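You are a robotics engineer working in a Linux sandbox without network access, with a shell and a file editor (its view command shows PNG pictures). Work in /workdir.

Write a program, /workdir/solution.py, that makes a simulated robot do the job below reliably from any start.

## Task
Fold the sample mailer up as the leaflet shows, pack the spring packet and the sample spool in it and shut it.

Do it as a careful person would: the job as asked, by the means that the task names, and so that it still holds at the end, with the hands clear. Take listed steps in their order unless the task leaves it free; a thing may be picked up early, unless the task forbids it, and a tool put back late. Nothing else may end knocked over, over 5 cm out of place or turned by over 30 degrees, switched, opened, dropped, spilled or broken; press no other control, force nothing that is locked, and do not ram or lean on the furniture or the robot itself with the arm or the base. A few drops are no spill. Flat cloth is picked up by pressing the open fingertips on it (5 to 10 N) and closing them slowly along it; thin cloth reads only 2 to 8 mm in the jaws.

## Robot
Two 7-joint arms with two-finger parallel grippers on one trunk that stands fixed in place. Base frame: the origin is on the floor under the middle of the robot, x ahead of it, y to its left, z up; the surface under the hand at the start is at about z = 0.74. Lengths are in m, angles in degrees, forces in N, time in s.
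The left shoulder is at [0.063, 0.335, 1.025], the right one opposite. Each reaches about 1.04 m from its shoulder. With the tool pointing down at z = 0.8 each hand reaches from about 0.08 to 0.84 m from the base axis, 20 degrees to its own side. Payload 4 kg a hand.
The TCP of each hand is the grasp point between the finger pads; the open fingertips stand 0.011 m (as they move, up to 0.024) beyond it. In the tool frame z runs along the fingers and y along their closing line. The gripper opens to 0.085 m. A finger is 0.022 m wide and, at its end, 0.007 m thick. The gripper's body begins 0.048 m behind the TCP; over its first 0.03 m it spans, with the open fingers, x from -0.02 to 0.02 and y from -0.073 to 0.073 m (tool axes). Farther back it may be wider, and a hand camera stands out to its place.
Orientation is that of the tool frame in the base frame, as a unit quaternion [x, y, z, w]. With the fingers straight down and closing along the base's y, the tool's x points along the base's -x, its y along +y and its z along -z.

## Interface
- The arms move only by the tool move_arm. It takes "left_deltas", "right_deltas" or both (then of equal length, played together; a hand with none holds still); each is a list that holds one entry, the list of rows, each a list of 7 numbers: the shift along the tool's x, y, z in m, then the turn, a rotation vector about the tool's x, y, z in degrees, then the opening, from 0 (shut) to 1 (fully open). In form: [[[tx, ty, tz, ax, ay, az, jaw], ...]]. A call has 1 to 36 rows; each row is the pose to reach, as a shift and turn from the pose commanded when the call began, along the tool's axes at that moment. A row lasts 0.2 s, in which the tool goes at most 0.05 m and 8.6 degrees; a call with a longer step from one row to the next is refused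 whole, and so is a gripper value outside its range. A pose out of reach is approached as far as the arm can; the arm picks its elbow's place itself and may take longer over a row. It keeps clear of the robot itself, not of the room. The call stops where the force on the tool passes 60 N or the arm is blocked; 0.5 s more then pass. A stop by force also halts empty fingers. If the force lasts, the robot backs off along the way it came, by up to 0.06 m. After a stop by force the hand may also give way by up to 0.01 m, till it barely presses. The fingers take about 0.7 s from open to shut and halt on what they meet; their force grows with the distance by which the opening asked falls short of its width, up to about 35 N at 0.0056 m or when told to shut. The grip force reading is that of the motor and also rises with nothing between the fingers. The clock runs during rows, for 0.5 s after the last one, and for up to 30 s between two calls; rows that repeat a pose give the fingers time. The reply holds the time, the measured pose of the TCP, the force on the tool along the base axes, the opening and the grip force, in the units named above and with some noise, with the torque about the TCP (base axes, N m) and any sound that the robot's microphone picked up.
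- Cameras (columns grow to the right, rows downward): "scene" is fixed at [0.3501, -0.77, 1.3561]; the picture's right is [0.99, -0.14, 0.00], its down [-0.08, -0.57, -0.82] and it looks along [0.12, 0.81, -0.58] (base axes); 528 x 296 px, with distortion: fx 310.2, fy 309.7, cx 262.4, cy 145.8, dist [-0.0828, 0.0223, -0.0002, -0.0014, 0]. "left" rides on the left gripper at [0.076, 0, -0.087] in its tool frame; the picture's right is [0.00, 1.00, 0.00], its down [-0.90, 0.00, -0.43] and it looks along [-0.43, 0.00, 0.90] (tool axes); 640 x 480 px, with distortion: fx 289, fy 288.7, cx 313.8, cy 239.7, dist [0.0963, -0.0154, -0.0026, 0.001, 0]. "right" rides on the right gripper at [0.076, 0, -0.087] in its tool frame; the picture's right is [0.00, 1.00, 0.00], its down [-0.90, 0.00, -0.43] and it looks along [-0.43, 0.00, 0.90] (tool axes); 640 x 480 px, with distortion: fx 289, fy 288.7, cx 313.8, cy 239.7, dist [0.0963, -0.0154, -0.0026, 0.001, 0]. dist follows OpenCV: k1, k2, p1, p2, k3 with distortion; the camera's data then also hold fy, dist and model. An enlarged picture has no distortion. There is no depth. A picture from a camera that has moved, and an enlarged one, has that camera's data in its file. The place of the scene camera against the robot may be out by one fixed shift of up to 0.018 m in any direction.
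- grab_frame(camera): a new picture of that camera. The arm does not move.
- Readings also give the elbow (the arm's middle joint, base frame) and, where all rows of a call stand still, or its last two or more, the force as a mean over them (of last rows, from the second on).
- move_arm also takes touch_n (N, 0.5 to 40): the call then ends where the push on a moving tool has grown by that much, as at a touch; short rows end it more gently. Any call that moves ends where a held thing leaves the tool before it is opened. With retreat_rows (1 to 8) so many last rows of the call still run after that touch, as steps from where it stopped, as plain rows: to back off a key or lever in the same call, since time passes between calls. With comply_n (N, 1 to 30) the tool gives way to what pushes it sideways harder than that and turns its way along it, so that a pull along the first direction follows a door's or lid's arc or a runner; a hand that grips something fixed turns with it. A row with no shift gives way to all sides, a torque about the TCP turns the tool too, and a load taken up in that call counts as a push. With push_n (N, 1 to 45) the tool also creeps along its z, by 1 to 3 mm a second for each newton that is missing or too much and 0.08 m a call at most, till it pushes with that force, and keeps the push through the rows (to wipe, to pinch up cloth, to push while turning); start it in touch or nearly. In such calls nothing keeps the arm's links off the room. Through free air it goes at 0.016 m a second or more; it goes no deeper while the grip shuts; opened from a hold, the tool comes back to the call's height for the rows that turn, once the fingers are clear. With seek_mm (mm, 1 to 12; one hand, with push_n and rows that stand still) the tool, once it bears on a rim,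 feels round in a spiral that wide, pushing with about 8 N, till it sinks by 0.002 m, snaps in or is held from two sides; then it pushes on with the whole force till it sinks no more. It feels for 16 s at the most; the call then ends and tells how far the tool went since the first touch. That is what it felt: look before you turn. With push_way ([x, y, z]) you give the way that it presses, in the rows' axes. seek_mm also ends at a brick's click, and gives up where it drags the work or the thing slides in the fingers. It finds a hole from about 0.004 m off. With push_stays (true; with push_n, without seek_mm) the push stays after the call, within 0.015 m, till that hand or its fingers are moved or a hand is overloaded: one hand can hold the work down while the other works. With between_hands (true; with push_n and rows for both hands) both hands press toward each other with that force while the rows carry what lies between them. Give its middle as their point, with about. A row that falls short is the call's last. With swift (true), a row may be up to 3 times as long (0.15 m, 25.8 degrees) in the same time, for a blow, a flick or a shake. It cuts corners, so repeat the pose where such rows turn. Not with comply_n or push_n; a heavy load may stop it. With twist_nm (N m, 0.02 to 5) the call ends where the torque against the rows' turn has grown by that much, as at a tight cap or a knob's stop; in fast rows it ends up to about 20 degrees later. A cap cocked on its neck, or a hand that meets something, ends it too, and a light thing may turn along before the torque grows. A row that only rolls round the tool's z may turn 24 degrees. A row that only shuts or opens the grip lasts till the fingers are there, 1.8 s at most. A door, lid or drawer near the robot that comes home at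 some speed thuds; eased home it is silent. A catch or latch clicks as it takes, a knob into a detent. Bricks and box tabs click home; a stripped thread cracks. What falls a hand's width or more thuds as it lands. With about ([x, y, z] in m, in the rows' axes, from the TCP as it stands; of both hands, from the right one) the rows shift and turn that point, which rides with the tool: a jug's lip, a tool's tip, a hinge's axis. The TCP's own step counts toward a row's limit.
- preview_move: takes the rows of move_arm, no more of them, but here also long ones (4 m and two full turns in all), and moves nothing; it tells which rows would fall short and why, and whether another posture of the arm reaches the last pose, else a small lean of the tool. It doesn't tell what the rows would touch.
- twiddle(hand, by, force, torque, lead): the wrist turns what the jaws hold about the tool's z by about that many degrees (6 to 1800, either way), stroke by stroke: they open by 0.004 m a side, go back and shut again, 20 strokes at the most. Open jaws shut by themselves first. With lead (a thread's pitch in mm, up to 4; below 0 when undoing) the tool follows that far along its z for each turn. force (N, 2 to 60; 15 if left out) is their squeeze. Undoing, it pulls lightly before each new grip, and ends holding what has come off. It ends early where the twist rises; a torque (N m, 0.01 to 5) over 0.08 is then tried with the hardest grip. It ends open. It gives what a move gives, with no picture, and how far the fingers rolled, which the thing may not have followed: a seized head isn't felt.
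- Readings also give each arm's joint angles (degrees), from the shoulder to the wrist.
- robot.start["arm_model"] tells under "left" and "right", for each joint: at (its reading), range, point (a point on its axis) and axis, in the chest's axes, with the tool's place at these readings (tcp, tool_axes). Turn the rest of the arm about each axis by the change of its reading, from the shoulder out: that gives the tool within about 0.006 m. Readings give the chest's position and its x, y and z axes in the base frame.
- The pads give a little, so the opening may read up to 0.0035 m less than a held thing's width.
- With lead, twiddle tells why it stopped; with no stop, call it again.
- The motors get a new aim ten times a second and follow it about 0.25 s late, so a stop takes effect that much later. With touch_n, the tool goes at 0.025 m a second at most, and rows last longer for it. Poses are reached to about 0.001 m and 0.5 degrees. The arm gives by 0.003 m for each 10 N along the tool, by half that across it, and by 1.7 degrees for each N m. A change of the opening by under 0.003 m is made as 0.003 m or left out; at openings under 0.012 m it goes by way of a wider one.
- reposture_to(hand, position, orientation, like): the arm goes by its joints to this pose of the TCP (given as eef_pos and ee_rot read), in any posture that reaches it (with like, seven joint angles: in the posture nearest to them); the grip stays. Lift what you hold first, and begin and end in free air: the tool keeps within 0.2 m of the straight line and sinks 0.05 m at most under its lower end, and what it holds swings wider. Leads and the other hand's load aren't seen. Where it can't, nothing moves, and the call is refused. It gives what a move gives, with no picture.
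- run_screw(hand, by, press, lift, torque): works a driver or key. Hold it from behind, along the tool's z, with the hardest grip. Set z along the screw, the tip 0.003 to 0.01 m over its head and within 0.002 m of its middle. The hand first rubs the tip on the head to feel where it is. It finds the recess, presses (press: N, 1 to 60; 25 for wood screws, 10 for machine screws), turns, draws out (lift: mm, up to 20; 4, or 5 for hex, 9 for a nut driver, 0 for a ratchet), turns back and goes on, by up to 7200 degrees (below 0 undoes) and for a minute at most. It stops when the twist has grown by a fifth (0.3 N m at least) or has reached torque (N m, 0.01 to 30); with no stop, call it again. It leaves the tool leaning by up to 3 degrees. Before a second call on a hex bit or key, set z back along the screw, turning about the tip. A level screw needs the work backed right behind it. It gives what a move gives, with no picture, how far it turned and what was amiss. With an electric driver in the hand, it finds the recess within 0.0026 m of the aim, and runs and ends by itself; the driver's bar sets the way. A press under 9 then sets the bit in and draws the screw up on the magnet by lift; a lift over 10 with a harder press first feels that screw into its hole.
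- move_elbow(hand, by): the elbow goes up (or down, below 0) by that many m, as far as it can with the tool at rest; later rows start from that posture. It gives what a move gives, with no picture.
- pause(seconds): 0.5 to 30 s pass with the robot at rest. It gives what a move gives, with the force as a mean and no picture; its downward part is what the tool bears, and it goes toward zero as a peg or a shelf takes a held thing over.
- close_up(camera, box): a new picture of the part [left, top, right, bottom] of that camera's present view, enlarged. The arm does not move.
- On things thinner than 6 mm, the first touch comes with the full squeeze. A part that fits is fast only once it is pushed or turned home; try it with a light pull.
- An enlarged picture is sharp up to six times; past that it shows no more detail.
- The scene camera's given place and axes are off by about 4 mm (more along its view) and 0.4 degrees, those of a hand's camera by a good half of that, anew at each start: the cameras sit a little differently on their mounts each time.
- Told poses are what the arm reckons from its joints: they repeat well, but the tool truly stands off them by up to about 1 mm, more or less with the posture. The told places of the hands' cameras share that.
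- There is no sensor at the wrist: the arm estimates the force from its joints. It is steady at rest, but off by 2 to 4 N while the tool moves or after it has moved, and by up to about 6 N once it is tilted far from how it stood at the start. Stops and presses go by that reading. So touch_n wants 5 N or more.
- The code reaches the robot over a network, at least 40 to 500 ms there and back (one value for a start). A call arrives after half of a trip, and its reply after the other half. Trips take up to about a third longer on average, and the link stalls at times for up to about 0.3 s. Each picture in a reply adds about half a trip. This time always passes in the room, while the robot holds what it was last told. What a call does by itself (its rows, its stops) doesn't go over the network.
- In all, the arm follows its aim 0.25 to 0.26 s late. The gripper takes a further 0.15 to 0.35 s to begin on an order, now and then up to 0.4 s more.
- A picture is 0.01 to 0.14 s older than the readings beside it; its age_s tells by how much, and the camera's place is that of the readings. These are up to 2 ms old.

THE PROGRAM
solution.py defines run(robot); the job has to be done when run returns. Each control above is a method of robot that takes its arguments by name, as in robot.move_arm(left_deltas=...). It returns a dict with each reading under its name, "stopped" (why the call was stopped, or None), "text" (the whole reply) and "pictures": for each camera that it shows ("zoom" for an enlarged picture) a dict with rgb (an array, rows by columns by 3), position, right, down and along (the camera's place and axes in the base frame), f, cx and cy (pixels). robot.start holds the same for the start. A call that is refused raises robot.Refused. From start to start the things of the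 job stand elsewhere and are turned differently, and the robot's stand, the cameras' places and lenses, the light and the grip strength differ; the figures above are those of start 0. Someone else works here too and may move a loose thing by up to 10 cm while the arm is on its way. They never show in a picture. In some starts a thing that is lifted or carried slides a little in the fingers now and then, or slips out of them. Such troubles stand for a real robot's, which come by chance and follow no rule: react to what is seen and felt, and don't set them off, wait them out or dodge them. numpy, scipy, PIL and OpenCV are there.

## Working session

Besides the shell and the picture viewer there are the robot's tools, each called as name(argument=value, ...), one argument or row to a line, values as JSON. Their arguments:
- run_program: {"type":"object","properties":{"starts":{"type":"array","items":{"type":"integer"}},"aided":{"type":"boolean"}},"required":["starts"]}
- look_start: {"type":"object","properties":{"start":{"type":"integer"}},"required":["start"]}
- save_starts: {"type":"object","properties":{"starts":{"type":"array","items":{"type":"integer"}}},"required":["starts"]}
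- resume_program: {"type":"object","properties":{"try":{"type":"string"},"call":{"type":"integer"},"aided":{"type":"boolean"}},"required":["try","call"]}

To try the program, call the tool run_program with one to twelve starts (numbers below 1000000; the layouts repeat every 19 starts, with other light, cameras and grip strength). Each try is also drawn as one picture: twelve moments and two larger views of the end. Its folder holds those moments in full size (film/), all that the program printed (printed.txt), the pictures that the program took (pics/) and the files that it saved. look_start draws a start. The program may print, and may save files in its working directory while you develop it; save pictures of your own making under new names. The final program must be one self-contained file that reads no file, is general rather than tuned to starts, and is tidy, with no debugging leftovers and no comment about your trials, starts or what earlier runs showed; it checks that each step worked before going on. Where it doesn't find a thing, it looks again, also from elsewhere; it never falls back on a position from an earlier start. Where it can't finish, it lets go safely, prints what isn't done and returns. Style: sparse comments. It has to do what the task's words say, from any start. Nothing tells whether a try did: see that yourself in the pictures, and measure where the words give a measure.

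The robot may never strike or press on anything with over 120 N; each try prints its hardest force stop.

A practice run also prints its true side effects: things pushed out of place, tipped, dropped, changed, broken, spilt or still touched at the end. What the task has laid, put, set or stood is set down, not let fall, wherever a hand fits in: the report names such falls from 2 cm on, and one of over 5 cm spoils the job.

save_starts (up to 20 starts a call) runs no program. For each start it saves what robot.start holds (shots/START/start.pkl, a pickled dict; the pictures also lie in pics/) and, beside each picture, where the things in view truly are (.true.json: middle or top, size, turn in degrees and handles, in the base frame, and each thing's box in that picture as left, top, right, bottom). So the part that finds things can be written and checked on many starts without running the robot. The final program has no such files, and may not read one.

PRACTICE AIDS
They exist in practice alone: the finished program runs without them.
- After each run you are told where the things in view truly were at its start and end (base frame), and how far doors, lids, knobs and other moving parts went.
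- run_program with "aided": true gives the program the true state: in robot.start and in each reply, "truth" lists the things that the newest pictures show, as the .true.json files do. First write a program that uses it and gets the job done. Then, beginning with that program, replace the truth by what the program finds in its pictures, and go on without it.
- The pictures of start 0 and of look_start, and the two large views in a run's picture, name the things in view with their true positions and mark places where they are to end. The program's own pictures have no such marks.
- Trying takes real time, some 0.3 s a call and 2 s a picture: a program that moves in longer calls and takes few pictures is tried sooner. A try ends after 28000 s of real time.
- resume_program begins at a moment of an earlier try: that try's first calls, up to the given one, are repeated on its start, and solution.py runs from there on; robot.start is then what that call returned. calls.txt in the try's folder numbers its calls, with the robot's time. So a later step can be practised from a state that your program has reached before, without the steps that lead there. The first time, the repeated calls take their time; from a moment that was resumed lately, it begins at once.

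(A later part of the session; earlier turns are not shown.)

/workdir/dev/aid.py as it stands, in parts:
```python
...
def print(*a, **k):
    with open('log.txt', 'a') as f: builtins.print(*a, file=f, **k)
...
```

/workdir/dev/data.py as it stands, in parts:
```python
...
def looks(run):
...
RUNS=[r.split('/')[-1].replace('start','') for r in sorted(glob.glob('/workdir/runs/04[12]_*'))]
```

```bash
cd /workdir/dev; sed -n 1,260p p_fold.py
```

```text
WORK = np.array([0., 500, 0])
PARKING = {PACKET: (450, 540), SPOOL: (450, 440)}
FRONT_GRIP = way(-40, -58.3, 33, 180, (-25, -3), 50, MID)
WALL_GRIP = way(-90, -8, 9, -90, (0, -5), 30, MID)
CORNER_GRIP = way(-57, -58, 63, 0, (-60, 0), 16, MID)
FRONT_TILT = way(-40, -58.3, 61, 180, (-28, -3), 0, MID)
WALL_TILT = way(-92, -8, 11, -90, (-9, -5), 0, 8)
FLAP_VIEW = way(200, -20, 190, 180, (55, 0), 85)
BOX_VIEW = way(200, -20, 190, 180, (68, 0), 85)


def press(x, y, az, lean, depth, top=90, drag=(0, 0)):
    low = 3 + 11 * sin(np.hypot(*lean))
    return [way(x, y, top, az, lean, 85), way(x, y, low + 6, az, lean, 85, 25),
            way(x + drag[0], y + drag[1], low - depth, az, lean, 85, SLOW)]


def edge_lift(hinge, out, length, az):
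    """Shut fingers bear on a flap's edge and take it up by friction: the approach and the stroke."""
    def arc(angle, inset, speed=SLOW):
        reach = length - inset
        return way(*(np.array(hinge) + np.array(out) * (11 + reach * cos(angle))),
                   reach * sin(angle) + 0.1 * max(inset, 0) - 0.4, az, speed=speed)
    return ([backed(arc(0, -8, FAST), 94), backed(arc(0, -8, FAST), 14), arc(0, -8, 8)],
            [arc(0, 19), arc(25, 19), arc(45, 13), arc(62, 7), arc(45, -12, MID), arc(3, -12, MID)])


def on_wall(end, angle, reach=52, lean=18, off=5, sink=0, speed=MID):
    return way(-25, end * (56.5 + reach * cos(angle) + off * sin(angle)), 1.4 + reach * sin(angle) - off * cos(angle) - sink,
               225 - 45 * end, (0, end * lean), speed=speed)


def lid_lines(rise, bend):
    """Seen from the side: the tuck's crease and the directions of the lid and the tuck."""
    lid, tuck = (np.array([-cos(a), sin(a)]) for a in (rise, rise - bend))
    return [56.5, 64.4] + 109.7 * lid, lid, tuck


def astride(rise, bend, x=52, slack=2, speed=8):
    """Jaws from the side over the tuck's crease, one pad's edge on the lid and one on the tuck."""
    crease, lid, tuck = lid_lines(rise, bend)
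    a, b = crease - 52 * lid, crease + 37 * tuck
    slope = np.degrees(np.arctan2(b[1] - a[1], a[0] - b[0]))
    y, z = (a + b) / 2 + 12 * np.array([sin(slope), cos(slope)])
    return way(x, y, z - 1, 180 - slope, (86, 0), min(85, np.linalg.norm(a - b) + slack), speed)


class Job:
    """Moves are written in the mailer's frame with the right hand as the main one, and mirrored for the left."""

    def __init__(self, robot):
        self.arms, self.eyes = Arms(robot), Eyes(robot)
        self.place = None
        self.angles = dict.fromkeys(PANELS, 0.)
        self.items = {}
        self.side = RIGHT
        self.grip = None

    def note(self, tag):
        pass

    def own(self, *panels):
        return [f'{NAME[self.side]} {panel}' for panel in panels]

    def least(self, *panels):
        return min(self.angles[panel] for panel in self.own(*panels))

    def to_table(self, w, place=None):
        place = self.place if place is None else place
        w = mirrored(w) if self.side == LEFT else w.copy()
        spin = turn([0, 0, place[2]])[:2, :2]
        w[:2], w[3], w[4:6] = place[:2] + spin @ w[:2], w[3] + place[2], spin @ w[4:6]
        return w

    def go(self, main=(), other=(), place=None, **options):
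        self.arms.move({hand: [self.to_table(w, place) for w in path]
                        for hand, path in ((self.side, main), (-self.side, other)) if path}, **options)

    def near(self, place, distance, angle):
        return np.hypot(*(self.place - place)[:2]) < distance and abs(wrap(self.place[2] - place[2])) < angle

    def until(self, done, act, look, trouble, tries=4):
        for attempt in range(tries):
            if done():
                return
            try:
                act(attempt)
            except Upset as e:
                self.note(f'UPSET {e}')
                self.let_go(*([self.side] if self.grip is not None else NAME))
            look()
        if trouble and not done():
            raise Failed(trouble)

    def let_go(self, *hands, by=24):
        opened = {hand: jaws(self.arms.at[hand], min(85, self.arms.at[hand][6] + by), 25) for hand in hands}
        self.arms.move({hand: [w] * 3 + [backed(w, 125)] for hand, w in opened.items()})

    # Looking

    def look(self, hands, panels=()):
        raise NotImplementedError

    def survey(self, *panels):
        self.arms.move({h: [way(130 * h, 480, 320, 90, (0, -17))] for h in NAME})
        self.look(NAME, panels)

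    def survey_across(self, *panels):
        self.arms.move({h: [np.r_[self.arms.at[h][:2], 240, self.arms.at[h][3:7], FAST], way(140 * h, 435, 280, 90 - 90 * h, gap=85)]
                        for h in NAME})
        self.look(NAME, panels)

    def survey_sides(self):
        self.go([BOX_VIEW], [mirrored(BOX_VIEW)], place=self.place * [1, 1, 0])
        self.look(NAME, ('back', 'lid', 'tuck'))

    def view(self, *panels):
        """Looks with the main hand, and renews the other hand's grip if the mailer is not where it should hold it."""
        for _ in range(4):
            self.go([BOX_VIEW if self.least('top') else FLAP_VIEW], place=WORK)
            self.look([self.side], ('back',) + panels)
            if self.arms.gap(-self.side) > 1.5 and self.near(WORK, 8, 4):
                return
            self.let_go(-self.side)
            self.take(self.grip)
        raise Failed('the mailer could not be held')

    # Getting ready

    def home(self, hand):
        self.arms.repose(hand, way(220 * hand, 520, 300, 90, (0, -15), 85))

    def clear_table(self):
        for hand in NAME:
            self.home(hand)
        self.survey()
        for item in WIDTH:
            self.seek(item)
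            self.until(lambda: abs(self.items[item][0]) > 400, lambda _: self.park(item), lambda: self.seek(item),
                       f'the {item} could not be moved aside')
        self.survey()

    def lay_across(self):
        self.side = RIGHT if wrap(self.place[2]) < 0 else LEFT
        goal = np.array([-45. * self.side, 435, -90 * self.side])
        self.until(lambda: self.near(goal, 15, 5), lambda _: self.turn_blank(goal), self.survey_across,
                   'the flat mailer could not be turned')

    def turn_blank(self, goal):
        begin = self.place

        def corner(place, sx, sy, out=0, z=0, az=0, speed=FAST):
            x, y, _ = turn([0, 0, place[2]]) @ [sx * (153 + out), sy * (64.5 + out), 0]
            return way(place[0] + x, place[1] + y, z, az + place[2], speed=speed)

        def reach(sx):
            return max(np.hypot(*(corner(begin, h * sx, h * self.side)[:2] - [335 * h, 63])) for h in NAME)

        def cage(*steps):
            self.arms.move({h: [corner(place, h * sx, h * self.side, out, z, az, v) for place, out, z, v in steps] for h in NAME})
        sx = min((1, -1), key=reach)
        middle = (begin[2] + goal[2]) / 2
        az = 90 + wrap(middle - 90, 180) - middle
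        cage((begin, 12, 70, FAST), (begin, 12, 12, FAST), (begin, 12, -0.2, 6))
        self.confirm(*NAME)
        cage((begin, -0.5, -0.2, 4), *[(begin + (goal - begin) * k / 16, -0.5, -0.2, 25) for k in range(1, 17)])
        self.place = goal
        cage((goal, 6, 0.5, 5), (goal, 6, 90, FAST))
        self.arms.move({h: [way(200 * h, 435, 160, 90 - 45 * h)] for h in NAME})
        self.note('turned')

    def calibrate(self):
        for w in (FLAP_VIEW, way(130, -70, 140, 90, (0, -10), 85)):
            self.go([w], [mirrored(w)], place=WORK)
            self.look(NAME)

    # The packet and the spool

    def seek(self, item):
        x, y, _ = self.items[item]
        hand = RIGHT if x > 0 else LEFT
        self.arms.move({hand: [way(x + 20 * hand, y - 12, 130, 90 + 60 * hand, gap=85)]})
        self.look([hand])

    def pick(self, item, lean=0):
        x, y, heading = self.items[item]
        self.side = hand = RIGHT if x > 0 else LEFT
        az = 90 + 60 * hand
        az += wrap(heading - az, 180) if item == PACKET else 0

        def at(z, gap, speed=MID):
            return way(x, y, z + lean / 5, az, (lean * cos(az), lean * sin(az)), gap, speed)
        self.arms.move({hand: [at(36, 80, FAST)]})
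        self.confirm_item(item, hand)
        self.arms.move({hand: [at(3, 80)] + [at(3, SQUEEZE[item])] * 3})
        self.note('picked')
        self.carry(item, [at(20, SQUEEZE[item])])

    def carry(self, item, path):
        if self.arms.gap(self.side) < SQUEEZE[item] + 1.8:
            raise Upset('nothing between the fingers')
        self.arms.move({self.side: path}, carrying=True)

    def park(self, item):
        def at(z, speed):
            return way(PARKING[item][0] * self.side, PARKING[item][1], z, 90 + 90 * self.side, gap=SQUEEZE[item], speed=speed)
        self.pick(item)
        self.carry(item, [at(20, 25), at(3, SLOW)])
        self.items[item] = at(3, SLOW)[[0, 1, 3]]
        self.let_go(self.side, by=35)

    def packed(self, item):
        x, y, _ = turn([0, 0, -self.place[2]]) @ [*(self.items[item][:2] - self.place[:2]), 0]
        return abs(x) < 70 and abs(y) < 40

    def put_in(self, item):
        def at(y, z, speed=MID, gap=SQUEEZE[item]):
            return way(59 - WIDTH[item] / 2 - z / 6, y, z, 270, (-11, -14), gap, speed)

        def beside(x, z):
            return way(x, -12, z, 270, (0, -14), SQUEEZE[item], 25)
        self.seek(item)
        self.pick(item, 14)
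        self.carry(item, [self.to_table(beside(200, 23))])
        self.look([-self.side])
        self.carry(item, [self.to_table(w) for w in (beside(170, 23), beside(145, 80), at(-12, 80, 25), at(0, 40), at(4, 13, SLOW))])
        self.note('lowered')
        self.go([at(4, 12, gap=WIDTH[item] + 9)] * 4 + [at(-14, 90, gap=WIDTH[item] + 9), way(135, -25, 180, 270, gap=85)])

    def pack(self):
        self.let_go(-self.side)
        self.grip = None
        self.survey_sides()
        for item in WIDTH:
            self.until(lambda: self.packed(item), lambda _: self.put_in(item), self.survey_sides, f'the {item} could not be put in')

    # Front and back wall

    def raise_front(self, attempt):
        ready, lift = edge_lift((-30, -56.5), (0, -1), 63, 270)
        self.go(press(-30, 22, 90, (0, 22), 22.5, drag=(4, -6)), ready)
        self.confirm(-self.side)
        if self.angles['front'] < 18:
            self.go(other=lift)
            self.note('lifted')
        sink = 9 if self.angles['front'] > 70 else 5
        self.go(other=[way(-30, y, z, 270, (0, -18), speed=v) for y, z, v in ((-132, 5, MID), (-110, 18, 8), (-72, 34, MID))]
                + [on_wall(-1, 120), on_wall(-1, 148, speed=8), on_wall(-1, 148, sink=sink)])
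        self.arms.wait(12)
        self.note('over')
        self.go(other=[on_wall(-1, a) for a in (120, 95, 70)] + [way(-30, -110, 85, 270, (0, -18))])
        self.note('front')

    def crease_back(self):
        """Pulls the back wall up by the tuck flap, as the wall itself offers no free edge."""
        def swing(angle, gap=0, up=0):
            return way(0, 56.5 + 174.5 * cos(angle), 27 + up + 174.5 * sin(angle), 180, gap=gap, speed=25)
        ready, lift = edge_lift((0, 229.2), (0, 1), 57, 90)
```

```bash
cd /workdir/dev; sed -n 260,480p p_fold.py
```

```text
        ready, lift = edge_lift((0, 229.2), (0, 1), 57, 90)
        self.go(ready)
        self.go(other=[way(0, 60, 110, 270, (0, -18), 85)] + press(0, 145, 270, (0, -28), 23, 50, drag=(4, 6)))
        self.confirm(self.side)
        if self.angles['tuck'] < 18:
            self.go(lift)
            self.note('tuck')
        self.go([way(0, 315, 45, 90), way(0, 262, 45, 180, gap=70), way(0, 262, 2, 180, gap=70, speed=MID),
                 way(0, 247, 4, 180, gap=70, speed=8), way(0, 232, 20, 180, gap=70, speed=8),
                 way(0, 229, 27, 180, gap=20), way(0, 229, 27, 180), way(0, 229, 27, 180)])
        self.note('pinched')
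        if self.arms.gap(self.side) < 1.5:
            raise Upset('nothing between the fingers')
        self.go(other=[way(0, 145, 25, 270, (0, -28), 85, MID)] + press(0, 0, 270, (0, -15), 17, 25))
        self.go([swing(a) for a in (10, 20, 30, 40, 50, 60, 70, 80, 70, 60, 50, 42)])
        self.note('raised')
        self.go([swing(42, 60), swing(42, 60, 40)], [way(0, 0, 30, 270, (0, -15), 85, MID), way(0, 0, 75, 270, (0, -15), 85)])

    def raise_back(self, attempt):
        self.go([way(0, 290, 215, 180, (0, 25))], press(-192, 0, 180, (-8, 0), 24, 110))
        self.confirm(-self.side)
        sink = 14 if self.angles['back'] > 70 else 10
        self.go([way(-25, 280, 65, 180, (0, 55))]
                + [on_wall(1, *k, speed=16) for k in ((28, 150, 55, 10), (50, 135, 55, 10), (70, 110, 50, 10), (90, 80, 45, 8), (120, 52, 30))]
                + [on_wall(1, 146, speed=8), on_wall(1, 148, sink=sink, speed=SLOW)])
        self.arms.wait(20)
        self.note('over')
        self.go([on_wall(1, 120, 52, 30), on_wall(1, 90, 70, 45, 10), on_wall(1, 50, 120, 55)])
        self.note('back')

    def raise_walls(self):
        def look():
            self.survey_across('front', 'back', 'tuck', 'left front ear', 'right front ear', 'left back ear', 'right back ear')
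        self.until(lambda: self.angles['front'] > 75, self.raise_front, look, 'the front wall did not come up')
        self.until(lambda: self.angles['front'] > 86.5, self.raise_front, look, None, 1)
        self.until(lambda: self.angles['back'] > 28, lambda _: self.crease_back(), look, 'the back wall could not be creased')
        self.until(lambda: self.angles['back'] > 75, self.raise_back, look, 'the back wall did not come up')
        self.until(lambda: self.angles['back'] > 86.5, self.raise_back, look, None, 1)

    # Side walls

    def take(self, grip):
        """The other hand takes hold of the mailer, over from the main hand if that has it, and draws it to the work place."""
        self.grip = grip
        shut = jaws(grip, 0, 25)
        self.go(other=[backed(jaws(grip, grip[6], FAST), 85), grip] + [shut] * 3)
        if self.arms.at[self.side][6] == 0:
            self.let_go(self.side)
        if self.arms.gap(-self.side) > 1.5:
            count = 1 if self.near(WORK, 10, 5) else 12
            self.arms.move({-self.side: [self.to_table(shut, self.place + (WORK - self.place) * (k + 1) / count) for k in range(count)]})
            self.place = WORK
        self.note('taken')

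    def change_hands(self, grip):
        self.side = -self.side
        self.take(grip)

    def fold_ears(self, attempt):
        def at(x, y, gap=50, speed=FAST, z=20):
            return way(x, end * (y + gap / 2), z, 180, (40 + z, 0), gap, speed)
        for end, ear in ((1, 'back ear'), (-1, 'front ear')):
            if self.least(ear) < 55:
                self.go([at(185, 100, z=40), at(128, 100), at(128, 55, speed=10), at(116, 34, speed=8), at(92, 26, speed=8, z=24),
                         at(68, 32, speed=8, z=31)] + dwell(at(68, 52, 12, z=31), 3))
                self.note('ear')
                self.go([at(72, 34, z=31), at(120, 34, speed=MID, z=30), at(170, 34, z=30)])

    def crease_side(self, attempt):
        """The holder tilts the mailer, so that a finger gets under the side flap and bends it up."""
        def at(x, y, z, lean=55, speed=MID):
            return way(x, y, z, 270, (lean, 0), 0, speed)
        self.go([at(255, -20, 60, speed=FAST), at(245, -20, 11, speed=FAST)],
                [FRONT_TILT if self.grip is FRONT_GRIP else WALL_TILT], place=WORK)
        self.go([at(208, -20, 9)])
        self.note('under')
        self.go(other=[jaws(self.grip, 0)], place=WORK)
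        self.go([self.on_side(a) for a in (20, 40, 60, 75, 60, 40)] + [at(215, -20, 55)])

    @staticmethod
    def on_side(angle):
        reach = min(112, 126 - 0.35 * angle)
        return way(95 + reach * cos(angle) + 7 * sin(angle), angle / 5 - 20, reach * sin(angle) - 6 * cos(angle), 270, (50, 0), 0, MID)

    def square_back(self):
        def at(x, gap, speed=FAST):
            return way(x, 61, 128, 180, (75, 0), gap, speed)
        self.go([at(175, 60), at(120, 60), at(120, 20)] + dwell(at(120, 4), 5) + dwell(at(120, 40), 3) + [at(230, 40)])

    def roll_side(self, attempt):
        def at(x, z, lean, gap, speed=4):
            return fork(x, -4, z, 270, (lean, -5), gap, speed)

        def astride_wall(z, gap, lean=0):
            return way(min(90, 94.5 - gap / 2) - lean / 4, -8, z, 270, (lean, -5), gap, 2)

        def palm(z, gap):
            return way(89, 20, z, 270, (0, -30), gap, SLOW)
        self.square_back()
        self.note('square')
        if self.least('top'):
            self.go([at(175, 98, 60, 80, FAST), at(100, 98, 55, 75, 10), at(76, 88, 45, 62, 8)])
        else:
            self.go([way(230, -20, 50, 270, (55, 0))] + [self.on_side(a) for a in (22, 40, 60, 75)])
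            self.go([at(104, 94, 40, 50, 10), at(84, 91, 40, 50, 8)])
        self.angles.update(dict.fromkeys(self.own('outer', 'top', 'inner', 'front ear', 'back ear'), 90.))
        self.go([at(72, 79, 35, 50), at(69, 66, 30, 45), at(69, 56, 30, 45)])
        self.note('flat')
        self.go([at(62, 51, 25, 42), at(62, 40, 10, 35), at(68, 25, 0, 27), at(62, 10, 0, 33)])
        self.note('down')
        squeeze = [astride_wall(10, 22)] * 2 + [astride_wall(10, 15)] * 2 + [astride_wall(10, 11)] * 3
        rock = [astride_wall(10, 0)] * 2 + [astride_wall(12, 0, 8), astride_wall(9, 0)]
        push = ([astride_wall(16, 16)] * 3 + [palm(18, 16), palm(3, 16)] + [palm(3, 11)] * 3
                + [palm(-4, 11), palm(18, 11), astride_wall(10, 11)])
        for stroke in (squeeze + rock, rock, rock):
            self.go(stroke)
            self.note('rock')
            self.go(push)
            self.note('seat')
            if self.arms.clicks >= 2:
                break
        self.let_go(self.side, by=16)
        self.note('let go')

    def side_wall(self):
        self.view(*self.own('front ear', 'back ear'))
        self.until(lambda: self.least('front ear', 'back ear') > 55, self.fold_ears,
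                   lambda: self.view(*self.own('front ear', 'back ear')), 'the ears did not fold in')
        self.until(lambda: self.least('outer') > 24, self.crease_side, lambda: self.view(*self.own('outer')),
                   'a side flap did not come up')
        self.arms.clicks = 0
        self.until(lambda: self.arms.clicks >= 2, self.roll_side,
                   lambda: self.view(*self.own('outer', 'top', 'inner') * (self.arms.clicks < 2)),
                   'the tabs of a side wall did not click home', 3)

    def side_walls(self):
        self.arms.move({self.side: [self.to_table(FLAP_VIEW, WORK)]})
        self.take(FRONT_GRIP)
        self.side_wall()
        self.change_hands(WALL_GRIP)
        self.side_wall()

    # The lid

    def fold_tuck(self, attempt):
        """Only just past square: the tuck's spring against the front wall is what keeps the lid shut."""
        def at(y, z, speed=8):
            return way(40, y, z, 55, (69, -48), 0, speed)
        self.go([way(170, -40, 230, 120, (70, -20)), at(36, 245, FAST)]
                + [at(69.5 - 57 * sin(k), 181 + 57 * cos(k)) for k in (35, 50, 70, 90)] + [at(6, 174)])
        self.note('tuck')
        self.go([at(0, 225, MID), way(170, -40, 220, 120, (70, -20), 44)])

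    def fold_wing(self, attempt):
        def at(x, y, gap, speed=FAST):
            return way(x, y + gap / 2, 122, 180, (80, 0), gap, speed)
        self.go([at(175, 86, 44), at(122, 86, 44), at(122, 66, 44, 6), at(115, 40, 50, 8), at(88, 24, 55, 8), at(55, 28, 50, 8)])
        self.go([at(50, 45, 26, 6)] + dwell(at(52, 58, 0), 5))
        self.note('wing')
        self.go([at(58, 32, 50)] * 2 + [at(110, 32, 50, MID), at(170, 30, 44)])

    def fold_flaps(self):
        def wing():
            self.until(lambda: self.least('wing') > 70, self.fold_wing, lambda: self.view(*self.own('wing')),
                       'a wing of the lid did not fold')
        self.side = LEFT
        self.take(CORNER_GRIP)
        self.view('lid', 'tuck')
        wing()
        self.change_hands(CORNER_GRIP)
        self.view('lid', 'tuck')
        wing()
        self.until(lambda: self.angles['tuck'] > 47, self.fold_tuck, lambda: self.view('lid', 'tuck'), 'the tuck flap did not fold')

    def rise(self):
        return 180 - self.angles['back'] - self.angles['lid']

    def open_lid(self):
        def under(rise, x=55, speed=MID):
            crease, _, tuck = lid_lines(rise, self.angles['tuck'])
            return way(x, *(crease + 25 * tuck + 12 * tuck[::-1] * [-1, 1]), 180 - (90 - rise + self.angles['tuck']) / 2, (86, 0), 0, speed)
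        self.take(CORNER_GRIP)
        self.view('lid', 'tuck')
        rise = self.rise()
        self.go([under(rise - 3, 160, FAST), under(rise - 3)] + [under(a) for a in np.linspace(rise, 112, 6)] + [under(85), under(85, 170)])
        self.view('lid', 'tuck')
        self.note('opened')

    def close_lid(self, attempt):
        def push(z, speed=FAST):
            return way(-20, -30, z, 0, (-25, 0), 0, speed)
        if self.rise() > 25:
            if self.grip is None:
                self.open_lid()
            rise, bend = self.rise(), self.angles['tuck']
            self.go([way(190, 20, 230, 180, (60, 0), 85), astride(rise + 8, bend - 4, 160, speed=FAST), astride(rise + 8, bend - 4, speed=25)]
                    + [astride(a, max(bend, k)) for a, k in ((85, 55), (70, 75), (56, 98)) if a < rise] + [astride(47, 119)] * 3)
            self.note('half')
            self.grip = None
            self.go([astride(47, 119)] * 6 + [astride(37, 122), astride(31, 122, speed=4)],
                    [CORNER_GRIP] * 4 + [backed(jaws(CORNER_GRIP, 16, 25), 100)])
            self.note('edge')
            self.go([astride(24, 112, speed=4)], [way(-150, -60, 160, 0, (-45, 0))])
            self.note('in')
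            self.go(other=[push(140), push(101, 8)])
            self.go([astride(24, 112, slack=22)] * 2 + [astride(24, 112, 105, 22, MID), way(190, -20, 150, 180, (70, 0), 85)])
            self.note('held')
        else:
            self.go(other=[push(140), push(105, MID)])
        self.go(other=[push(64, 4)])
        self.arms.wait(5)
        self.note('pressed')
        self.go(other=[push(72, 2), push(150)])

    def shut(self):
        self.until(lambda: self.rise() < 4, self.close_lid, self.survey_sides, 'the lid did not stay shut')
```

```bash
cd /workdir/dev; cat p_eyes.py; cat p_noeyes.py; cat aid.py e14.py
```

```text
def outline_samples(step=4):
    """Points along all panels' outlines: the panel's number, the point and the outline's direction there."""
    rows = []
    for number, (*_, outline) in enumerate(PANELS.values()):
        corners = np.c_[outline, np.zeros(len(outline))]
        for a, b in zip(corners, np.roll(corners, -1, 0)):
            length = np.linalg.norm(b - a)
            count = int(length / step)
            rows += [(number, a + (b - a) * (k + 0.5) / count, (b - a) / length) for k in range(count)]
    return map(np.array, zip(*rows))


OWNER, POINTS, TANGENTS = outline_samples()


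class Shape:
    """The mailer in a place (x, y, turn) with its creases at given angles."""

    def __init__(self, place, angles):
        poses = {None: (turn([0, 0, place[2]]), np.array([*place[:2], 1.4]))}
        bends = turn([[angles[name] * axis[0], angles[name] * axis[1], 0] for name, (_, _, axis, _) in PANELS.items()])
        for bend, (name, (parent, crease, _, _)) in zip(bends, PANELS.items()):
            axes, origin = poses[parent]
            poses[name] = axes @ bend, origin + axes @ (np.eye(3) - bend)[:, :2] @ crease
        self.axes, self.origins = map(np.array, zip(*(poses[name] for name in PANELS)))

    def turned(self, vectors, which=slice(None)):
        return np.einsum('nij,nj->ni', self.axes[OWNER[which]], vectors[which])

    def points(self, which=slice(None)):
        return self.turned(POINTS, which) + self.origins[OWNER[which]]

    def outlines(self):
        return [origin + outline @ axes[:, :2].T for (*_, outline), axes, origin in zip(PANELS.values(), self.axes, self.origins)]


def gripper_hulls(position, axes, gap):
    def slab(x, y0, y1, z):
        return [(s * x, y, z) for s in (1, -1) for y in (y0, y1)]
    half, tip = gap / 2, tip_length(gap)
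    pad = slab(12, half - 1, half + 9, tip + 1) + slab(13, half - 1, half + 15, tip - 40)
    links = slab(15, half - 3, half + 20, tip - 38) + slab(19, half - 3, half + 32, tip - 62) + slab(21, 0, 66, -100)
    body = slab(38, -42, 42, -75) + slab(48, -48, 48, -300)
    palm = slab(20, 0, 22, -62) + slab(30, 0, 30, -90)
    return [position + np.array(part) * [1, side, 1] @ axes.T for part in (pad, links, palm) for side in (1, -1)], position + np.array(body) @ axes.T


def sample(image, pixels, outside=0):
    flat = pixels.reshape(len(pixels), -1, 2).astype(np.float32)
    return cv2.remap(image, flat, None, cv2.INTER_LINEAR, borderValue=outside).reshape(pixels.shape[:-1] + image.shape[2:])


class Picture:
    """A hand camera's picture without distortion. Its tint is 0 on the table and about 0.6 on the card."""

    def __init__(self, shot, hand, mount, table_tint, hulls):
        self.hand, self.mount = hand, mount
        self.position = TABLE_AXES.T @ (np.array(shot['position']) - TABLE_ORIGIN) * 1000
        self.axes = np.array([shot['right'], shot['down'], shot['along']]) @ TABLE_AXES
        self.focus, self.centre = np.array([shot['f'], shot.get('fy', shot['f'])]), np.array([shot['cx'], shot['cy']])
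        lens = np.r_[np.c_[np.diag(self.focus), self.centre], [[0, 0, 1]]]
        rgb = np.asarray(shot['rgb'], np.float32)
        maps = cv2.initUndistortRectifyMap(lens, np.array(shot.get('dist', np.zeros(5))), None, lens, rgb.shape[1::-1], cv2.CV_32FC1)
        self.log = np.log(cv2.GaussianBlur(cv2.remap(rgb, *maps, cv2.INTER_LINEAR, borderMode=cv2.BORDER_REPLICATE), (0, 0), 0.6) + 4)
        self.clear = (cv2.remap(np.ones(rgb.shape[:2], np.float32), *maps, cv2.INTER_LINEAR) > 0.99).astype(np.float32)
        for hull in hulls:
            if self.depth(hull).min() > 5:
                cv2.fillConvexPoly(self.clear, cv2.convexHull(self.project(hull).round().astype(np.int32)), 0)
        tint = self.log[..., 0] - self.log[..., 2]
        self.table_tint = np.percentile(tint[self.clear > 0], 25) if table_tint is None else table_tint
        self.tint = tint - np.float32(self.table_tint)
        card = (self.tint > 0.38) & (self.tint < 1.2)
        self.evidence = np.where(card, 1, -0.1 - 0.9 * self.clear)
        away = cv2.distanceTransform(np.uint8(~card), cv2.DIST_L2, 3) / 20
        self.remoteness = np.minimum(away, 0.3 + 0.7 * self.clear)
        grey = self.log.mean(2)
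        self.slope = np.dstack([cv2.Sobel(grey, -1, 1, 0, scale=1 / 8), cv2.Sobel(grey, -1, 0, 1, scale=1 / 8)])

    def depth(self, points):
        return (points - self.position) @ self.axes[2]

    def project(self, points):
        seen = ((points - self.position) @ self.axes.T - self.mount[:3]) @ turn(self.mount[3:6])
        return self.centre + self.focus * seen[..., :2] / np.maximum(seen[..., 2:], 5)

    def silhouette(self, shape):
        mask = np.zeros(self.tint.shape, np.uint8)
        for outline in shape.outlines():
            if self.depth(outline).min() > 5:
                cv2.fillPoly(mask, [(16 * self.project(outline)).round().astype(np.int32)], 1, shift=4)
        return mask

    def normals(self, shape, which=slice(None)):
        points = shape.points(which)
        pixels = self.project(points)
        along = self.project(points + shape.turned(TANGENTS, which)) - pixels
        length = np.linalg.norm(along, axis=1) + 1e-9
        return pixels, along[:, ::-1] * [1, -1] / length[:, None], length

    def agreement(self, shape, panel):
        """How well the shape covers the card, and how sharp the picture is along one panel's outline."""
        pixels, normals, length = self.normals(shape, OWNER == list(PANELS).index(panel))
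        sharp = np.max([abs((sample(self.slope, pixels + k * normals) * normals).sum(1)) for k in (-1.5, 0, 1.5)], 0)
        return self.evidence[self.silhouette(shape) > 0].sum() + 250 * (np.minimum(sharp, 0.1) - 0.03) @ length

    def edges(self, shape, reach):
        """Where the card really ends near the shape's rim: samples, outward normals, pixels, and how many were sought."""
        pixels, normals, length = self.normals(shape)
        mask = self.silhouette(shape).astype(np.float32)
        covered = [np.mean([sample(mask, pixels + s * k * normals, 0.5) for k in (2, 3, 4)], 0) for s in (-1, 1)]
        normals *= np.sign(covered[0] - covered[1])[:, None]
        which = np.flatnonzero((abs(covered[0] - covered[1]) > 0.95) & (sample(mask, pixels + 1.3 * normals) < 0.5) & (length > 0.3)
                               & (sample(self.clear, pixels) > 0.5) & (self.depth(shape.points()) > 30))
        if not len(which):
            return which, normals[which], pixels[which], 0
        offsets = np.arange(-reach - 3, reach + 3.1, 0.25)
        profile = sample(np.clip(self.tint, 0, 0.7), pixels[which, None] + offsets[:, None] * normals[which, None])
        fall = profile[:, 8:-16] - profile[:, 16:-8]
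        fall *= (profile[:, :-24] > 0.42) & (profile[:, 24:] < 0.36)
        best = fall.argmax(1)
        found = (fall.max(1) > 0.1) & (best > 0) & (best < fall.shape[1] - 1)
        return which[found], normals[which][found], (pixels[which] + offsets[12 + best, None] * normals[which])[found], len(which)

    def misfit(self, shape, which, normals, pixels):
        points = shape.points(which)
        middle, face = self.project(points), self.project(points + THICK * shape.axes[OWNER[which], :, 2])
        return ((middle - pixels) * normals).sum(1) + abs(((face - middle) * normals).sum(1)) + self.mount[6]


THICK = 1.4


def search_place(pictures, place, angles, span, turn_span):
    points = Shape((0, 0, 0), angles).points(slice(None, None, 9))
    for reach, step in (([span, span, turn_span], [20, 20, 10]), ([24, 24, 12], [4, 4, 2])):
        x, y, turns = (c + np.arange(-r, r + 1, s) for c, r, s in zip(place, reach, step))
        shifts = np.stack(np.meshgrid(x, y, 0), -1).reshape(-1, 1, 3)
        cost = np.array([sum(sample(p.remoteness, p.project(points @ turn([0, 0, -a]) + shifts), 0.3).mean(1) for p in pictures)
                         for a in turns])
        a, k = np.unravel_index(cost.argmin(), cost.shape)
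        place = np.array([*shifts[k, 0, :2], wrap(turns[a])])
    return place


def search_angles(pictures, place, angles, panels):
    angles = dict(angles)
    for panel in tuple(panels) * 2:
        def score(angle):
            shape = Shape(place, {**angles, panel: angle})
            return sum(p.agreement(shape, panel) for p in pictures)
        angles[panel] = max(np.arange(-30. if 'ear' in panel else 0., 93 if panel == 'lid' else 106, 3), key=score)
    return angles


def refine(pictures, place, angles, panels=(), mounts=()):
    """Fits the place, the creases that are free to spring and any camera mounts to the card's rim."""
    free = [name for name in PANELS if name in panels or angles[name] not in (0, 90)]
    prior = np.r_[place, [angles[name] for name in free], [0] * 7 * len(mounts)]
    spread = np.r_[10, 10, 5, [2.5] * len(free), [1, 1, 1, 0.1, 0.1, 0.1, 1] * len(mounts)]

    def unpack(x):
        for mount, values in zip(mounts, x[3 + len(free):].reshape(-1, 7)):
            mount[:] = values
        return x[:3], {**angles, **dict(zip(free, x[3:]))}

    def residuals(x):
        shape = Shape(*unpack(x))
        misfit = np.concatenate([p.misfit(shape, *e[:3]) for p, e in zip(pictures, edges)])
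        return np.r_[misfit / (1 + (4 * misfit / reach) ** 2) ** 0.4, (x - prior) / spread]
    x = prior
    for reach in (14, 7, 4, 3):
        shape = Shape(*unpack(x))
        edges = [p.edges(shape, reach) for p in pictures]
        x = least_squares(residuals, x, method='lm', x_scale=spread, xtol=1e-4, ftol=1e-3).x
    return unpack(x)


def match(pictures, place, angles, reach=2.5):
    """The share of the mailer's visible rim that the pictures show where it should be."""
    edges = [p.edges(Shape(place, angles), reach) for p in pictures]
    return sum(len(e[0]) for e in edges) / max(20, sum(e[3] for e in edges))


class Eyes:
    def __init__(self, robot): pass

import builtins, pickle
def print(*a, **k):
    with open('log.txt', 'a') as f: builtins.print(*a, file=f, **k)
np.set_printoptions(precision=1, suppress=True, linewidth=200)
SHORT = {'front wall':'F','back wall':'B','left front ear':'lfe','right front ear':'rfe','left back ear':'lbe','right back ear':'rbe','left outer wall':'lO','left wall top':'lT','left inner wall':'lI','right outer wall':'rO','right wall top':'rT','right inner wall':'rI','lid':'L','left lid wing':'lW','right lid wing':'rW','tuck flap':'K'}
PANEL_OF = {k: k.replace(' wall', '').replace('lid wing', 'wing').replace(' flap', '') for k in SHORT}
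def things(r): return {t['name']: t for t in r.get('truth', [])}
def true_place(r):
    th = things(r); m = th['sample mailer']; T = lambda p: complex(-p[1], p[0]) * 1000
    P, Q = [0], [T(m['centre'])]
    for k, v in {'front wall':-56.5j,'back wall':56.5j,'left outer wall':-93.3,'right outer wall':93.3}.items():
        if 'sample mailer '+k in th: P.append(v); Q.append(T(th['sample mailer '+k]['pivot']))
    for s, n in ((1,'right'),(-1,'left')):
        if abs(th.get(f'sample mailer {n} outer wall',{'now':9})['now']) < 2:
            for k, v in (('wall top',156.3),('inner wall',163.2)):
                if f'sample mailer {n} {k}' in th: P.append(s*v); Q.append(T(th[f'sample mailer {n} {k}']['pivot']))
    P, Q = np.array(P), np.array(Q); a = m['yaw'] + 90
    if len(P) > 3: a += np.clip(wrap(np.degrees(np.angle(((Q-Q.mean())*(P-P.mean()).conj()).sum())) - a), -.5, .5)
    c = Q.mean() - P.mean() * np.exp(1j*np.radians(a))
    return np.array([c.real, c.imag, wrap(a)])
class Spy:
    def __init__(self, robot): self.r = robot; self.start = robot.start; self.Refused = robot.Refused
    def __getattr__(self, n):
        def f(**k):
            out = getattr(self.r, n)(**k)
            odd = [l[:230] for l in out['text'].split('\n') if re.search('sound|reach|heard|stopped|limit|short|click|thud', l)]
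            if odd: print('   !', out.get('time'), *odd)
            return out
        return f
class Noted(Job):
    was = {}
    def __init__(self, robot): super().__init__(Spy(robot))
    def note(self, tag):
        L = self.arms.reply; th = things(L); I = lambda v: ' '.join(str(int(round(x))) for x in v)
        now = {v: th['sample mailer '+k]['now'] for k, v in SHORT.items() if 'sample mailer '+k in th}
        new = {k: v for k, v in now.items() if abs(v - self.was.get(k, 0)) > 0.9}; self.was.update(new)
        s = ' '.join(f"{k}={v:.0f}" for k, v in new.items())
        lim = [(h, I(L[h + '_joint angles'])) for h in ('left', 'right') if (np.abs(L[h + '_joint angles']) > [168, 119, 168, 140, 168, 110, 168]).any()]
        print(f"{tag} t={L['time']:.0f}", s, *(('off', true_place(L) - self.place, 'tilt %d' % th['sample mailer']['tilt'] if th['sample mailer']['tilt'] else '') if 'sample mailer' in th and self.place is not None else ()), 'FL', I(self.arms.force(LEFT)), 'FR', I(self.arms.force(RIGHT)), *lim, 'g %.1f %.1f' % (self.arms.gap(LEFT), self.arms.gap(RIGHT)))
class Aid(Noted):
    count = 0
    def shoot(self, kind, hands, panels=()):
        th = things(self.arms.reply); pics = []
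        for h in hands:
            r = self.arms.robot.grab_frame(camera=NAME[h]); th.update(things(r)); pics.append(r['pictures'][NAME[h]])
        self.arms.reply['truth'] = list(th.values()); Aid.count += 1
        place = true_place(self.arms.reply) if 'sample mailer' in th else self.place
        pickle.dump(dict(kind=kind, pics=pics, truth=th, guess=self.place, angles=dict(self.angles), panels=panels, place=place, hands=list(hands), was=dict(self.was), items=dict(self.items), side=self.side, reply={k: v for k, v in self.arms.reply.items() if k != 'pictures'}), open('look_%02d.pkl' % Aid.count, 'wb'))
        return th, place
    def look(self, hands, panels=()):
        import sys
        th, self.place = self.shoot(sys._getframe(1).f_code.co_name, hands, panels)
        for k, v in PANEL_OF.items():
            if v in panels:
                if 'sample mailer ' + k in th: self.angles[v] = th['sample mailer ' + k]['now']
                elif 'outer' in v and 'sample mailer ' + k.replace('outer', 'inner') in th: self.angles[v] = np.degrees(np.arcsin(np.clip((1000 * th['sample mailer ' + k.replace('outer', 'inner')]['pivot'][2] - 741.4) / 69.9, -1, 1)))
                elif SHORT[k] in self.was: self.angles[v] = min(90, self.was[SHORT[k]])
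        if 'sample mailer tuck flap' in th and 'sample mailer lid' not in th and 'lid' in panels: self.angles['lid'] = 180 - self.angles['back'] - np.degrees(np.arctan2(1000 * th['sample mailer tuck flap']['pivot'][2] - 804.4, self.place[1] + 56.5 - 1000 * th['sample mailer tuck flap']['pivot'][0]))
        for n in WIDTH:
            if n in th: self.items[n] = np.array([-1000 * th[n]['centre'][1], 1000 * th[n]['centre'][0], th[n]['yaw'] + 90])
    def confirm(self, *hands):
        th, place = self.shoot('confirm', hands)
        if not self.near(place, 8, 4): raise Upset('moved')
    def confirm_item(self, item, hand):
        th, place = self.shoot('confirm_item', [hand], (item,))
        if item not in th or np.hypot(-1000 * th[item]['centre'][1] - self.items[item][0], 1000 * th[item]['centre'][0] - self.items[item][1]) > 10: raise Upset('item moved')


def run(robot):
    S = Aid(robot)
    try:
        S.clear_table(); S.lay_across(); S.calibrate(); S.survey_across(); S.raise_walls(); S.side_walls(); S.pack(); S.fold_flaps(); S.shut(); S.note('DONE')
    except Failed as e: print('FAILED', e)
```

```bash
cd /workdir/dev; cat data.py v1.py v5.py show.py last.sh ed.py; ls ../runs | tail -30; nproc; free -g
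```

```text
import pickle,glob,sys,time
for f in ('p_arms','p_model'): exec(open(f+'.py').read())
np.set_printoptions(precision=1, suppress=True, linewidth=220)
SHORT = {'front wall':'F','back wall':'B','left front ear':'lfe','right front ear':'rfe','left back ear':'lbe','right back ear':'rbe','left outer wall':'lO','left wall top':'lT','left inner wall':'lI','right outer wall':'rO','right wall top':'rT','right inner wall':'rI','lid':'L','left lid wing':'lW','right lid wing':'rW','tuck flap':'K'}
PANEL_OF = {k: k.replace(' wall', '').replace('lid wing', 'wing').replace(' flap', '') for k in SHORT}
ABBR = {PANEL_OF[k]: v for k, v in SHORT.items()}
def looks(run):
    out=[]; ang=dict.fromkeys(PANELS,0.); items={}
    for f in sorted(glob.glob(f'/workdir/runs/{run.replace("_","_start")}/look_*.pkl')):
        d=pickle.load(open(f,'rb')); th=d['truth']; d['seen']=set()
        for k,v in PANEL_OF.items():
            if 'sample mailer '+k in th: ang[v]=th['sample mailer '+k]['now']; d['seen'].add(v)
        for n in ('left','right'):
            if n+' outer' not in d['seen'] and n+' inner' in d['seen']:
                ang[n+' outer']=89.6 if ang[n+' inner']>70 else np.degrees(np.arcsin(np.clip((1000*th[f'sample mailer {n} inner wall']['centre'][2]-741.4)/100,-1,1))); d['seen'].add(n+' outer')
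        for n in WIDTH:
            if n in th: items[n]=np.array([-1000*th[n]['centre'][1],1000*th[n]['centre'][0],th[n]['yaw']+90])
        d['true']=dict(ang); d['true_items']=dict(items); d['id']=f'{run}:{int(f[-6:-4])}'; out.append(d)
    return out
RUNS=[r.split('/')[-1].replace('start','') for r in sorted(glob.glob('/workdir/runs/04[12]_*'))]
exec(open('data.py').read()); exec(open('p_eyes.py').read())
class R: pass
def pics(d,mounts,tints):
    r=R(); r.start=d['reply']; A=Arms(r); out=[]
    H={h:gripper_hulls(TABLE_AXES.T@(A.pose(h)[0]-TABLE_ORIGIN)*1000,TABLE_AXES.T@A.pose(h)[1],A.gap(h)) for h in NAME}
    for h,s in zip(d['hands'],d['pics']):
        p=Picture(s,h,mounts[h],tints.get(h),H[h][0]+H[-h][0]+[H[-h][1]]); tints[h]=p.table_tint; out.append(p)
    return out
def draw(p,place,angles,tag='',reach=3):
    im=np.clip(np.exp(p.log)[:,:,::-1]*(0.6+0.4*p.clear[...,None])+(1-p.clear[...,None])*[40,0,40],0,255).astype(np.uint8).copy(); S=Shape(place,angles)
    for o in S.outlines():
        if p.depth(o).min()>5: cv2.polylines(im,[(16*p.project(o)).astype(np.int32)],True,(0,0,255),1,cv2.LINE_AA,4)
    for q in p.edges(S,reach)[2]: cv2.circle(im,tuple((16*q).astype(int).tolist()),16,(0,255,0),-1,8,4)
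    cv2.putText(im,tag,(4,16),0,0.6,(0,255,255),1); return im
def sheet(ims,cols,sc,f='/tmp/a.png'):
    ims=list(ims)
    while len(ims)%cols: ims.append(ims[0]*0)
    cv2.imwrite(f,cv2.resize(np.vstack([np.hstack(ims[i:i+cols]) for i in range(0,len(ims),cols)]),None,fx=sc,fy=sc,interpolation=cv2.INTER_AREA))
def err(a,b): e=np.array(a)-b; e[2]=wrap(e[2]); return e
FLAT=dict.fromkeys(PANELS,0.)
def calibrated(L):
    mounts={h:np.zeros(7) for h in NAME}; tints={}; pics(L[0],mounts,tints)
    i=[d['kind'] for d in L].index('calibrate'); P=[p for d in L[i:i+3] for p in pics(d,mounts,tints)]
    pl,_=refine(P,L[i]['place']+[2,-2,0.5],FLAT,(),list(mounts.values()))
    return mounts,tints,P,pl,L[i]['place']
exec(open('v1.py').read())
runs=sys.argv[1].split(',') if len(sys.argv)>1 and sys.argv[1]!='all' else RUNS; lim=float(sys.argv[2]) if len(sys.argv)>2 else 0; ims=[]; allE={}
for run in runs:
    L=looks(run); mounts,tints,*_=calibrated(L); angles=dict(FLAT); i0=[d['kind'] for d in L].index('calibrate')+3
    for d in L[i0:]:
        if d['kind'] in('seek','confirm_item'): continue
        P=pics(d,mounts,tints); t=time.time()
        if d['kind']=='confirm': print(d['id'],'confirm',[round(match(P,d['place']+e,angles,14),2) for e in ([0,0,0],[3,3,0],[30,0,0],[0,30,0],[-30,0,0])]) if not lim else 0; continue
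        angles.update({k:90. for k,v in d['angles'].items() if v==90.0 and k.split()[-1] in('outer','top','inner','ear')})
        panels=[p for p in d['panels'] if angles[p]!=90]
        a=search_angles(P,d['guess'],angles,panels); pl,angles=refine(P,d['guess'],a,panels); m=match(P,pl,angles); e=err(pl,d['place'])
        allE.setdefault(d['kind'],[]).append([*e,m])
        bad=max([abs(angles[k]-d['true'][k])/(4 if 'ear' in k or 'wing' in k else 1) for k in d['seen'] if angles[k]!=90]+[0])
        if max(abs(e[:2]).max(),abs(e[2])*2,bad/2,(m<0.7)*99)>lim:
            print(d['id'],d['kind'][:12],e,'m %.2f'%m,' '.join(f"{ABBR[k]}={angles[k]:.0f}/{d['true'][k]:.0f}"+'?'*(k not in d['seen']) for k in ABBR if angles[k] not in(0,90) and (k in panels or abs(angles[k]-d['true'][k])>3)),'tilt',d['truth'].get('sample mailer',{}).get('tilt'),'%.1fs'%(time.time()-t))
            ims.append(draw(P[0],pl,angles,d['id']))
for k,v in allE.items(): v=np.array(v); print(k,len(v),'mean',v.mean(0).round(2).tolist(),'std',v.std(0).round(2).tolist(),'min m %.2f'%v[:,3].min())
if ims: sheet(ims[:16],4,0.58)
import sys,pickle,cv2,numpy as np
# show.py out cols scale run:look:pic[:x0,y0,x1,y1] ...
out,cols,sc=sys.argv[1],int(sys.argv[2]),float(sys.argv[3]); ims=[]
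import glob
for a in sys.argv[4:]:
    p=a.split(':'); d=pickle.load(open(glob.glob(f'/workdir/runs/{p[0].replace("_","_start")}/look_{int(p[1]):02d}.pkl')[0],'rb'))
    im=d['pics'][int(p[2]) if len(p)>2 else 0]['rgb'][:,:,::-1]
    if len(p)>3: x0,y0,x1,y1=map(int,p[3].split(',')); im=im[y0:y1,x0:x1]
    im=cv2.resize(im,(int(640*sc),int(480*sc)),interpolation=cv2.INTER_AREA if im.shape[1]>640*sc else cv2.INTER_CUBIC)
    cv2.putText(im,':'.join(p[:3])+' '+d['kind'],(4,14),0,0.45,(0,255,255),1); ims.append(im)
while len(ims)%cols: ims.append(ims[0]*0)
cv2.imwrite(out,np.vstack([np.hstack(ims[i:i+cols]) for i in range(0,len(ims),cols)]))
#!/bin/bash
# last.sh [regex] [width] : logs of the newest run
n=$(ls /workdir/runs | tail -1 | cut -d_ -f1)
for d in /workdir/runs/${n}_*; do echo "== $(basename $d)"; cat $d/log.txt $d/printed.txt 2>/dev/null | grep -v '^$' | grep -v '^   !.*left the tool' | grep -E "${1:-.}" | cut -c1-${2:-170}; done
"""usage: python3 ed.py file < text ; replaces (or appends) the methods/functions given in text"""
import sys,re
f=sys.argv[1]; s=open(f).read(); new=sys.stdin.read()
ind=re.match(r'\n*( *)',new).group(1)
blocks=re.split(r'\n\n+(?=%s(?:def |@|class ))'%ind,new.strip('\n'))
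for b in blocks:
    name=re.search(r'(?:def|class) (\w+)',b).group(1)
    m=re.search(r'^(%s@\w+\n)?%s(def|class) %s\b.*\n((%s .*|)\n)*'%(ind,ind,name,ind),s+'\n',re.M)
    gap='\n\n' if ind else '\n\n\n'
    s=s[:m.start()]+b+gap+s[m.end():] if m else s.rstrip('\n')+gap+b+'\n'
open(f,'w').write(s.rstrip('\n')+'\n')
025_start0
026_start0
027_start0
028_start0
029_start0
030_start0
031_start0
032_start0
033_start13
033_start2
033_start9
034_start9
035_start9
036_start2
036_start9
037_start2
038_start9
039_start9
040_start9
041_start17
041_start2
041_start5
041_start9
042_start19
042_start22
042_start23
042_start26
042_start29
042_start33
043_start33
2
               total        used        free      shared  buff/cache   available
Mem:               3           0           3           0           0           3
Swap:              0           0           0
```

```bash
cd /workdir/dev; cat > v6.py <<'E'
exec(open('v1.py').read())
for run in RUNS:
    L=looks(run)
    print(run,' '.join(f"{d['id'].split(':')[1]}{d['kind'][:9] if d['kind'] not in('survey_across','survey_sides','confirm_item') else {'survey_across':'acr','survey_sides':'sides','confirm_item':'ci'}[d['kind']]}" for d in L if d['kind'] not in('view','confirm')))
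E
python3 v6.py
```

```text
041_17 1survey 2seek 3seek 4seek 5seek 6survey 8acr 9calibrate 10calibrate 11acr 13acr 15acr 17acr 28survey_in 29seek 30put_in 31survey_in 32seek 33put_in 34survey_in 40look
041_2 1survey 2seek 3seek 4seek 5seek 6survey 8acr 9calibrate 10calibrate 11acr 13acr 15acr 17acr 28survey_in 29seek 30put_in 31survey_in 32seek 33survey_in 34seek 35put_in 36survey_in 37seek 38survey_in 39seek 40put_in 41survey_in 47look
041_5 1survey 2seek 3seek 4seek 5survey 7acr 8calibrate 9calibrate 10acr 12acr 14acr 16acr 27survey_in 28seek 29put_in 30survey_in 31seek 32put_in 33survey_in 39look
041_9 1survey 2seek 3seek 4seek 5seek 6survey 8acr 9calibrate 10calibrate 11acr 13acr 15acr 17acr 28survey_in 29seek 30put_in 31survey_in 32seek 33put_in 34survey_in 40look
042_19 1survey 2seek 3ci 4seek 5seek 6ci 7seek 8ci 9seek 10survey 12acr 13calibrate 14calibrate 15acr 17acr 19acr 21acr 23acr 32sides 33seek 34ci 35put_in 36sides 37seek 38ci 39put_in 40sides 46sides
042_22 1survey 2seek 3seek 4ci 5seek 6survey 8acr 9calibrate 10calibrate 11acr 13acr 15acr 17acr 26sides 27seek 28ci 29put_in 30sides 31seek 32ci 33put_in 34sides 40sides
042_23 1survey 2seek 3ci 4seek 5seek 6ci 7seek 8survey 10acr 11calibrate 12calibrate 13acr 15acr 17acr 19acr 28sides 29seek 30ci 31put_in 32sides 33seek 34ci 35put_in 36sides 42sides
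042_26 1survey 2seek 3ci 4seek 5seek 6ci 7seek 8survey 10acr 11calibrate 12calibrate 13acr 15acr 17acr 19acr 28sides 29seek 30ci 31put_in 32sides 33seek 34ci 35put_in 36sides 42sides
042_29 1survey 2seek 3ci 4seek 5seek 6ci 7seek 8survey 10acr 11calibrate 12calibrate 13acr 15acr 17acr 19acr 28sides 29seek 30ci 31put_in 32sides 33seek 34ci 35put_in 36sides 42sides
042_33 1survey 2seek 3ci 4seek 5seek 6ci 7seek 8ci 9seek 10survey 12acr 13calibrate 14calibrate 15acr 17acr 19acr 21acr
```

```bash
cd /workdir/dev; python3 show.py /tmp/a.png 4 0.6 041_9:1:0 041_9:1:1 041_9:2 041_9:3 042_22:1:0 042_22:1:1 042_22:2 042_22:3 042_29:1:0 042_29:1:1 042_29:2 042_29:3
```

```text
(no output)
```

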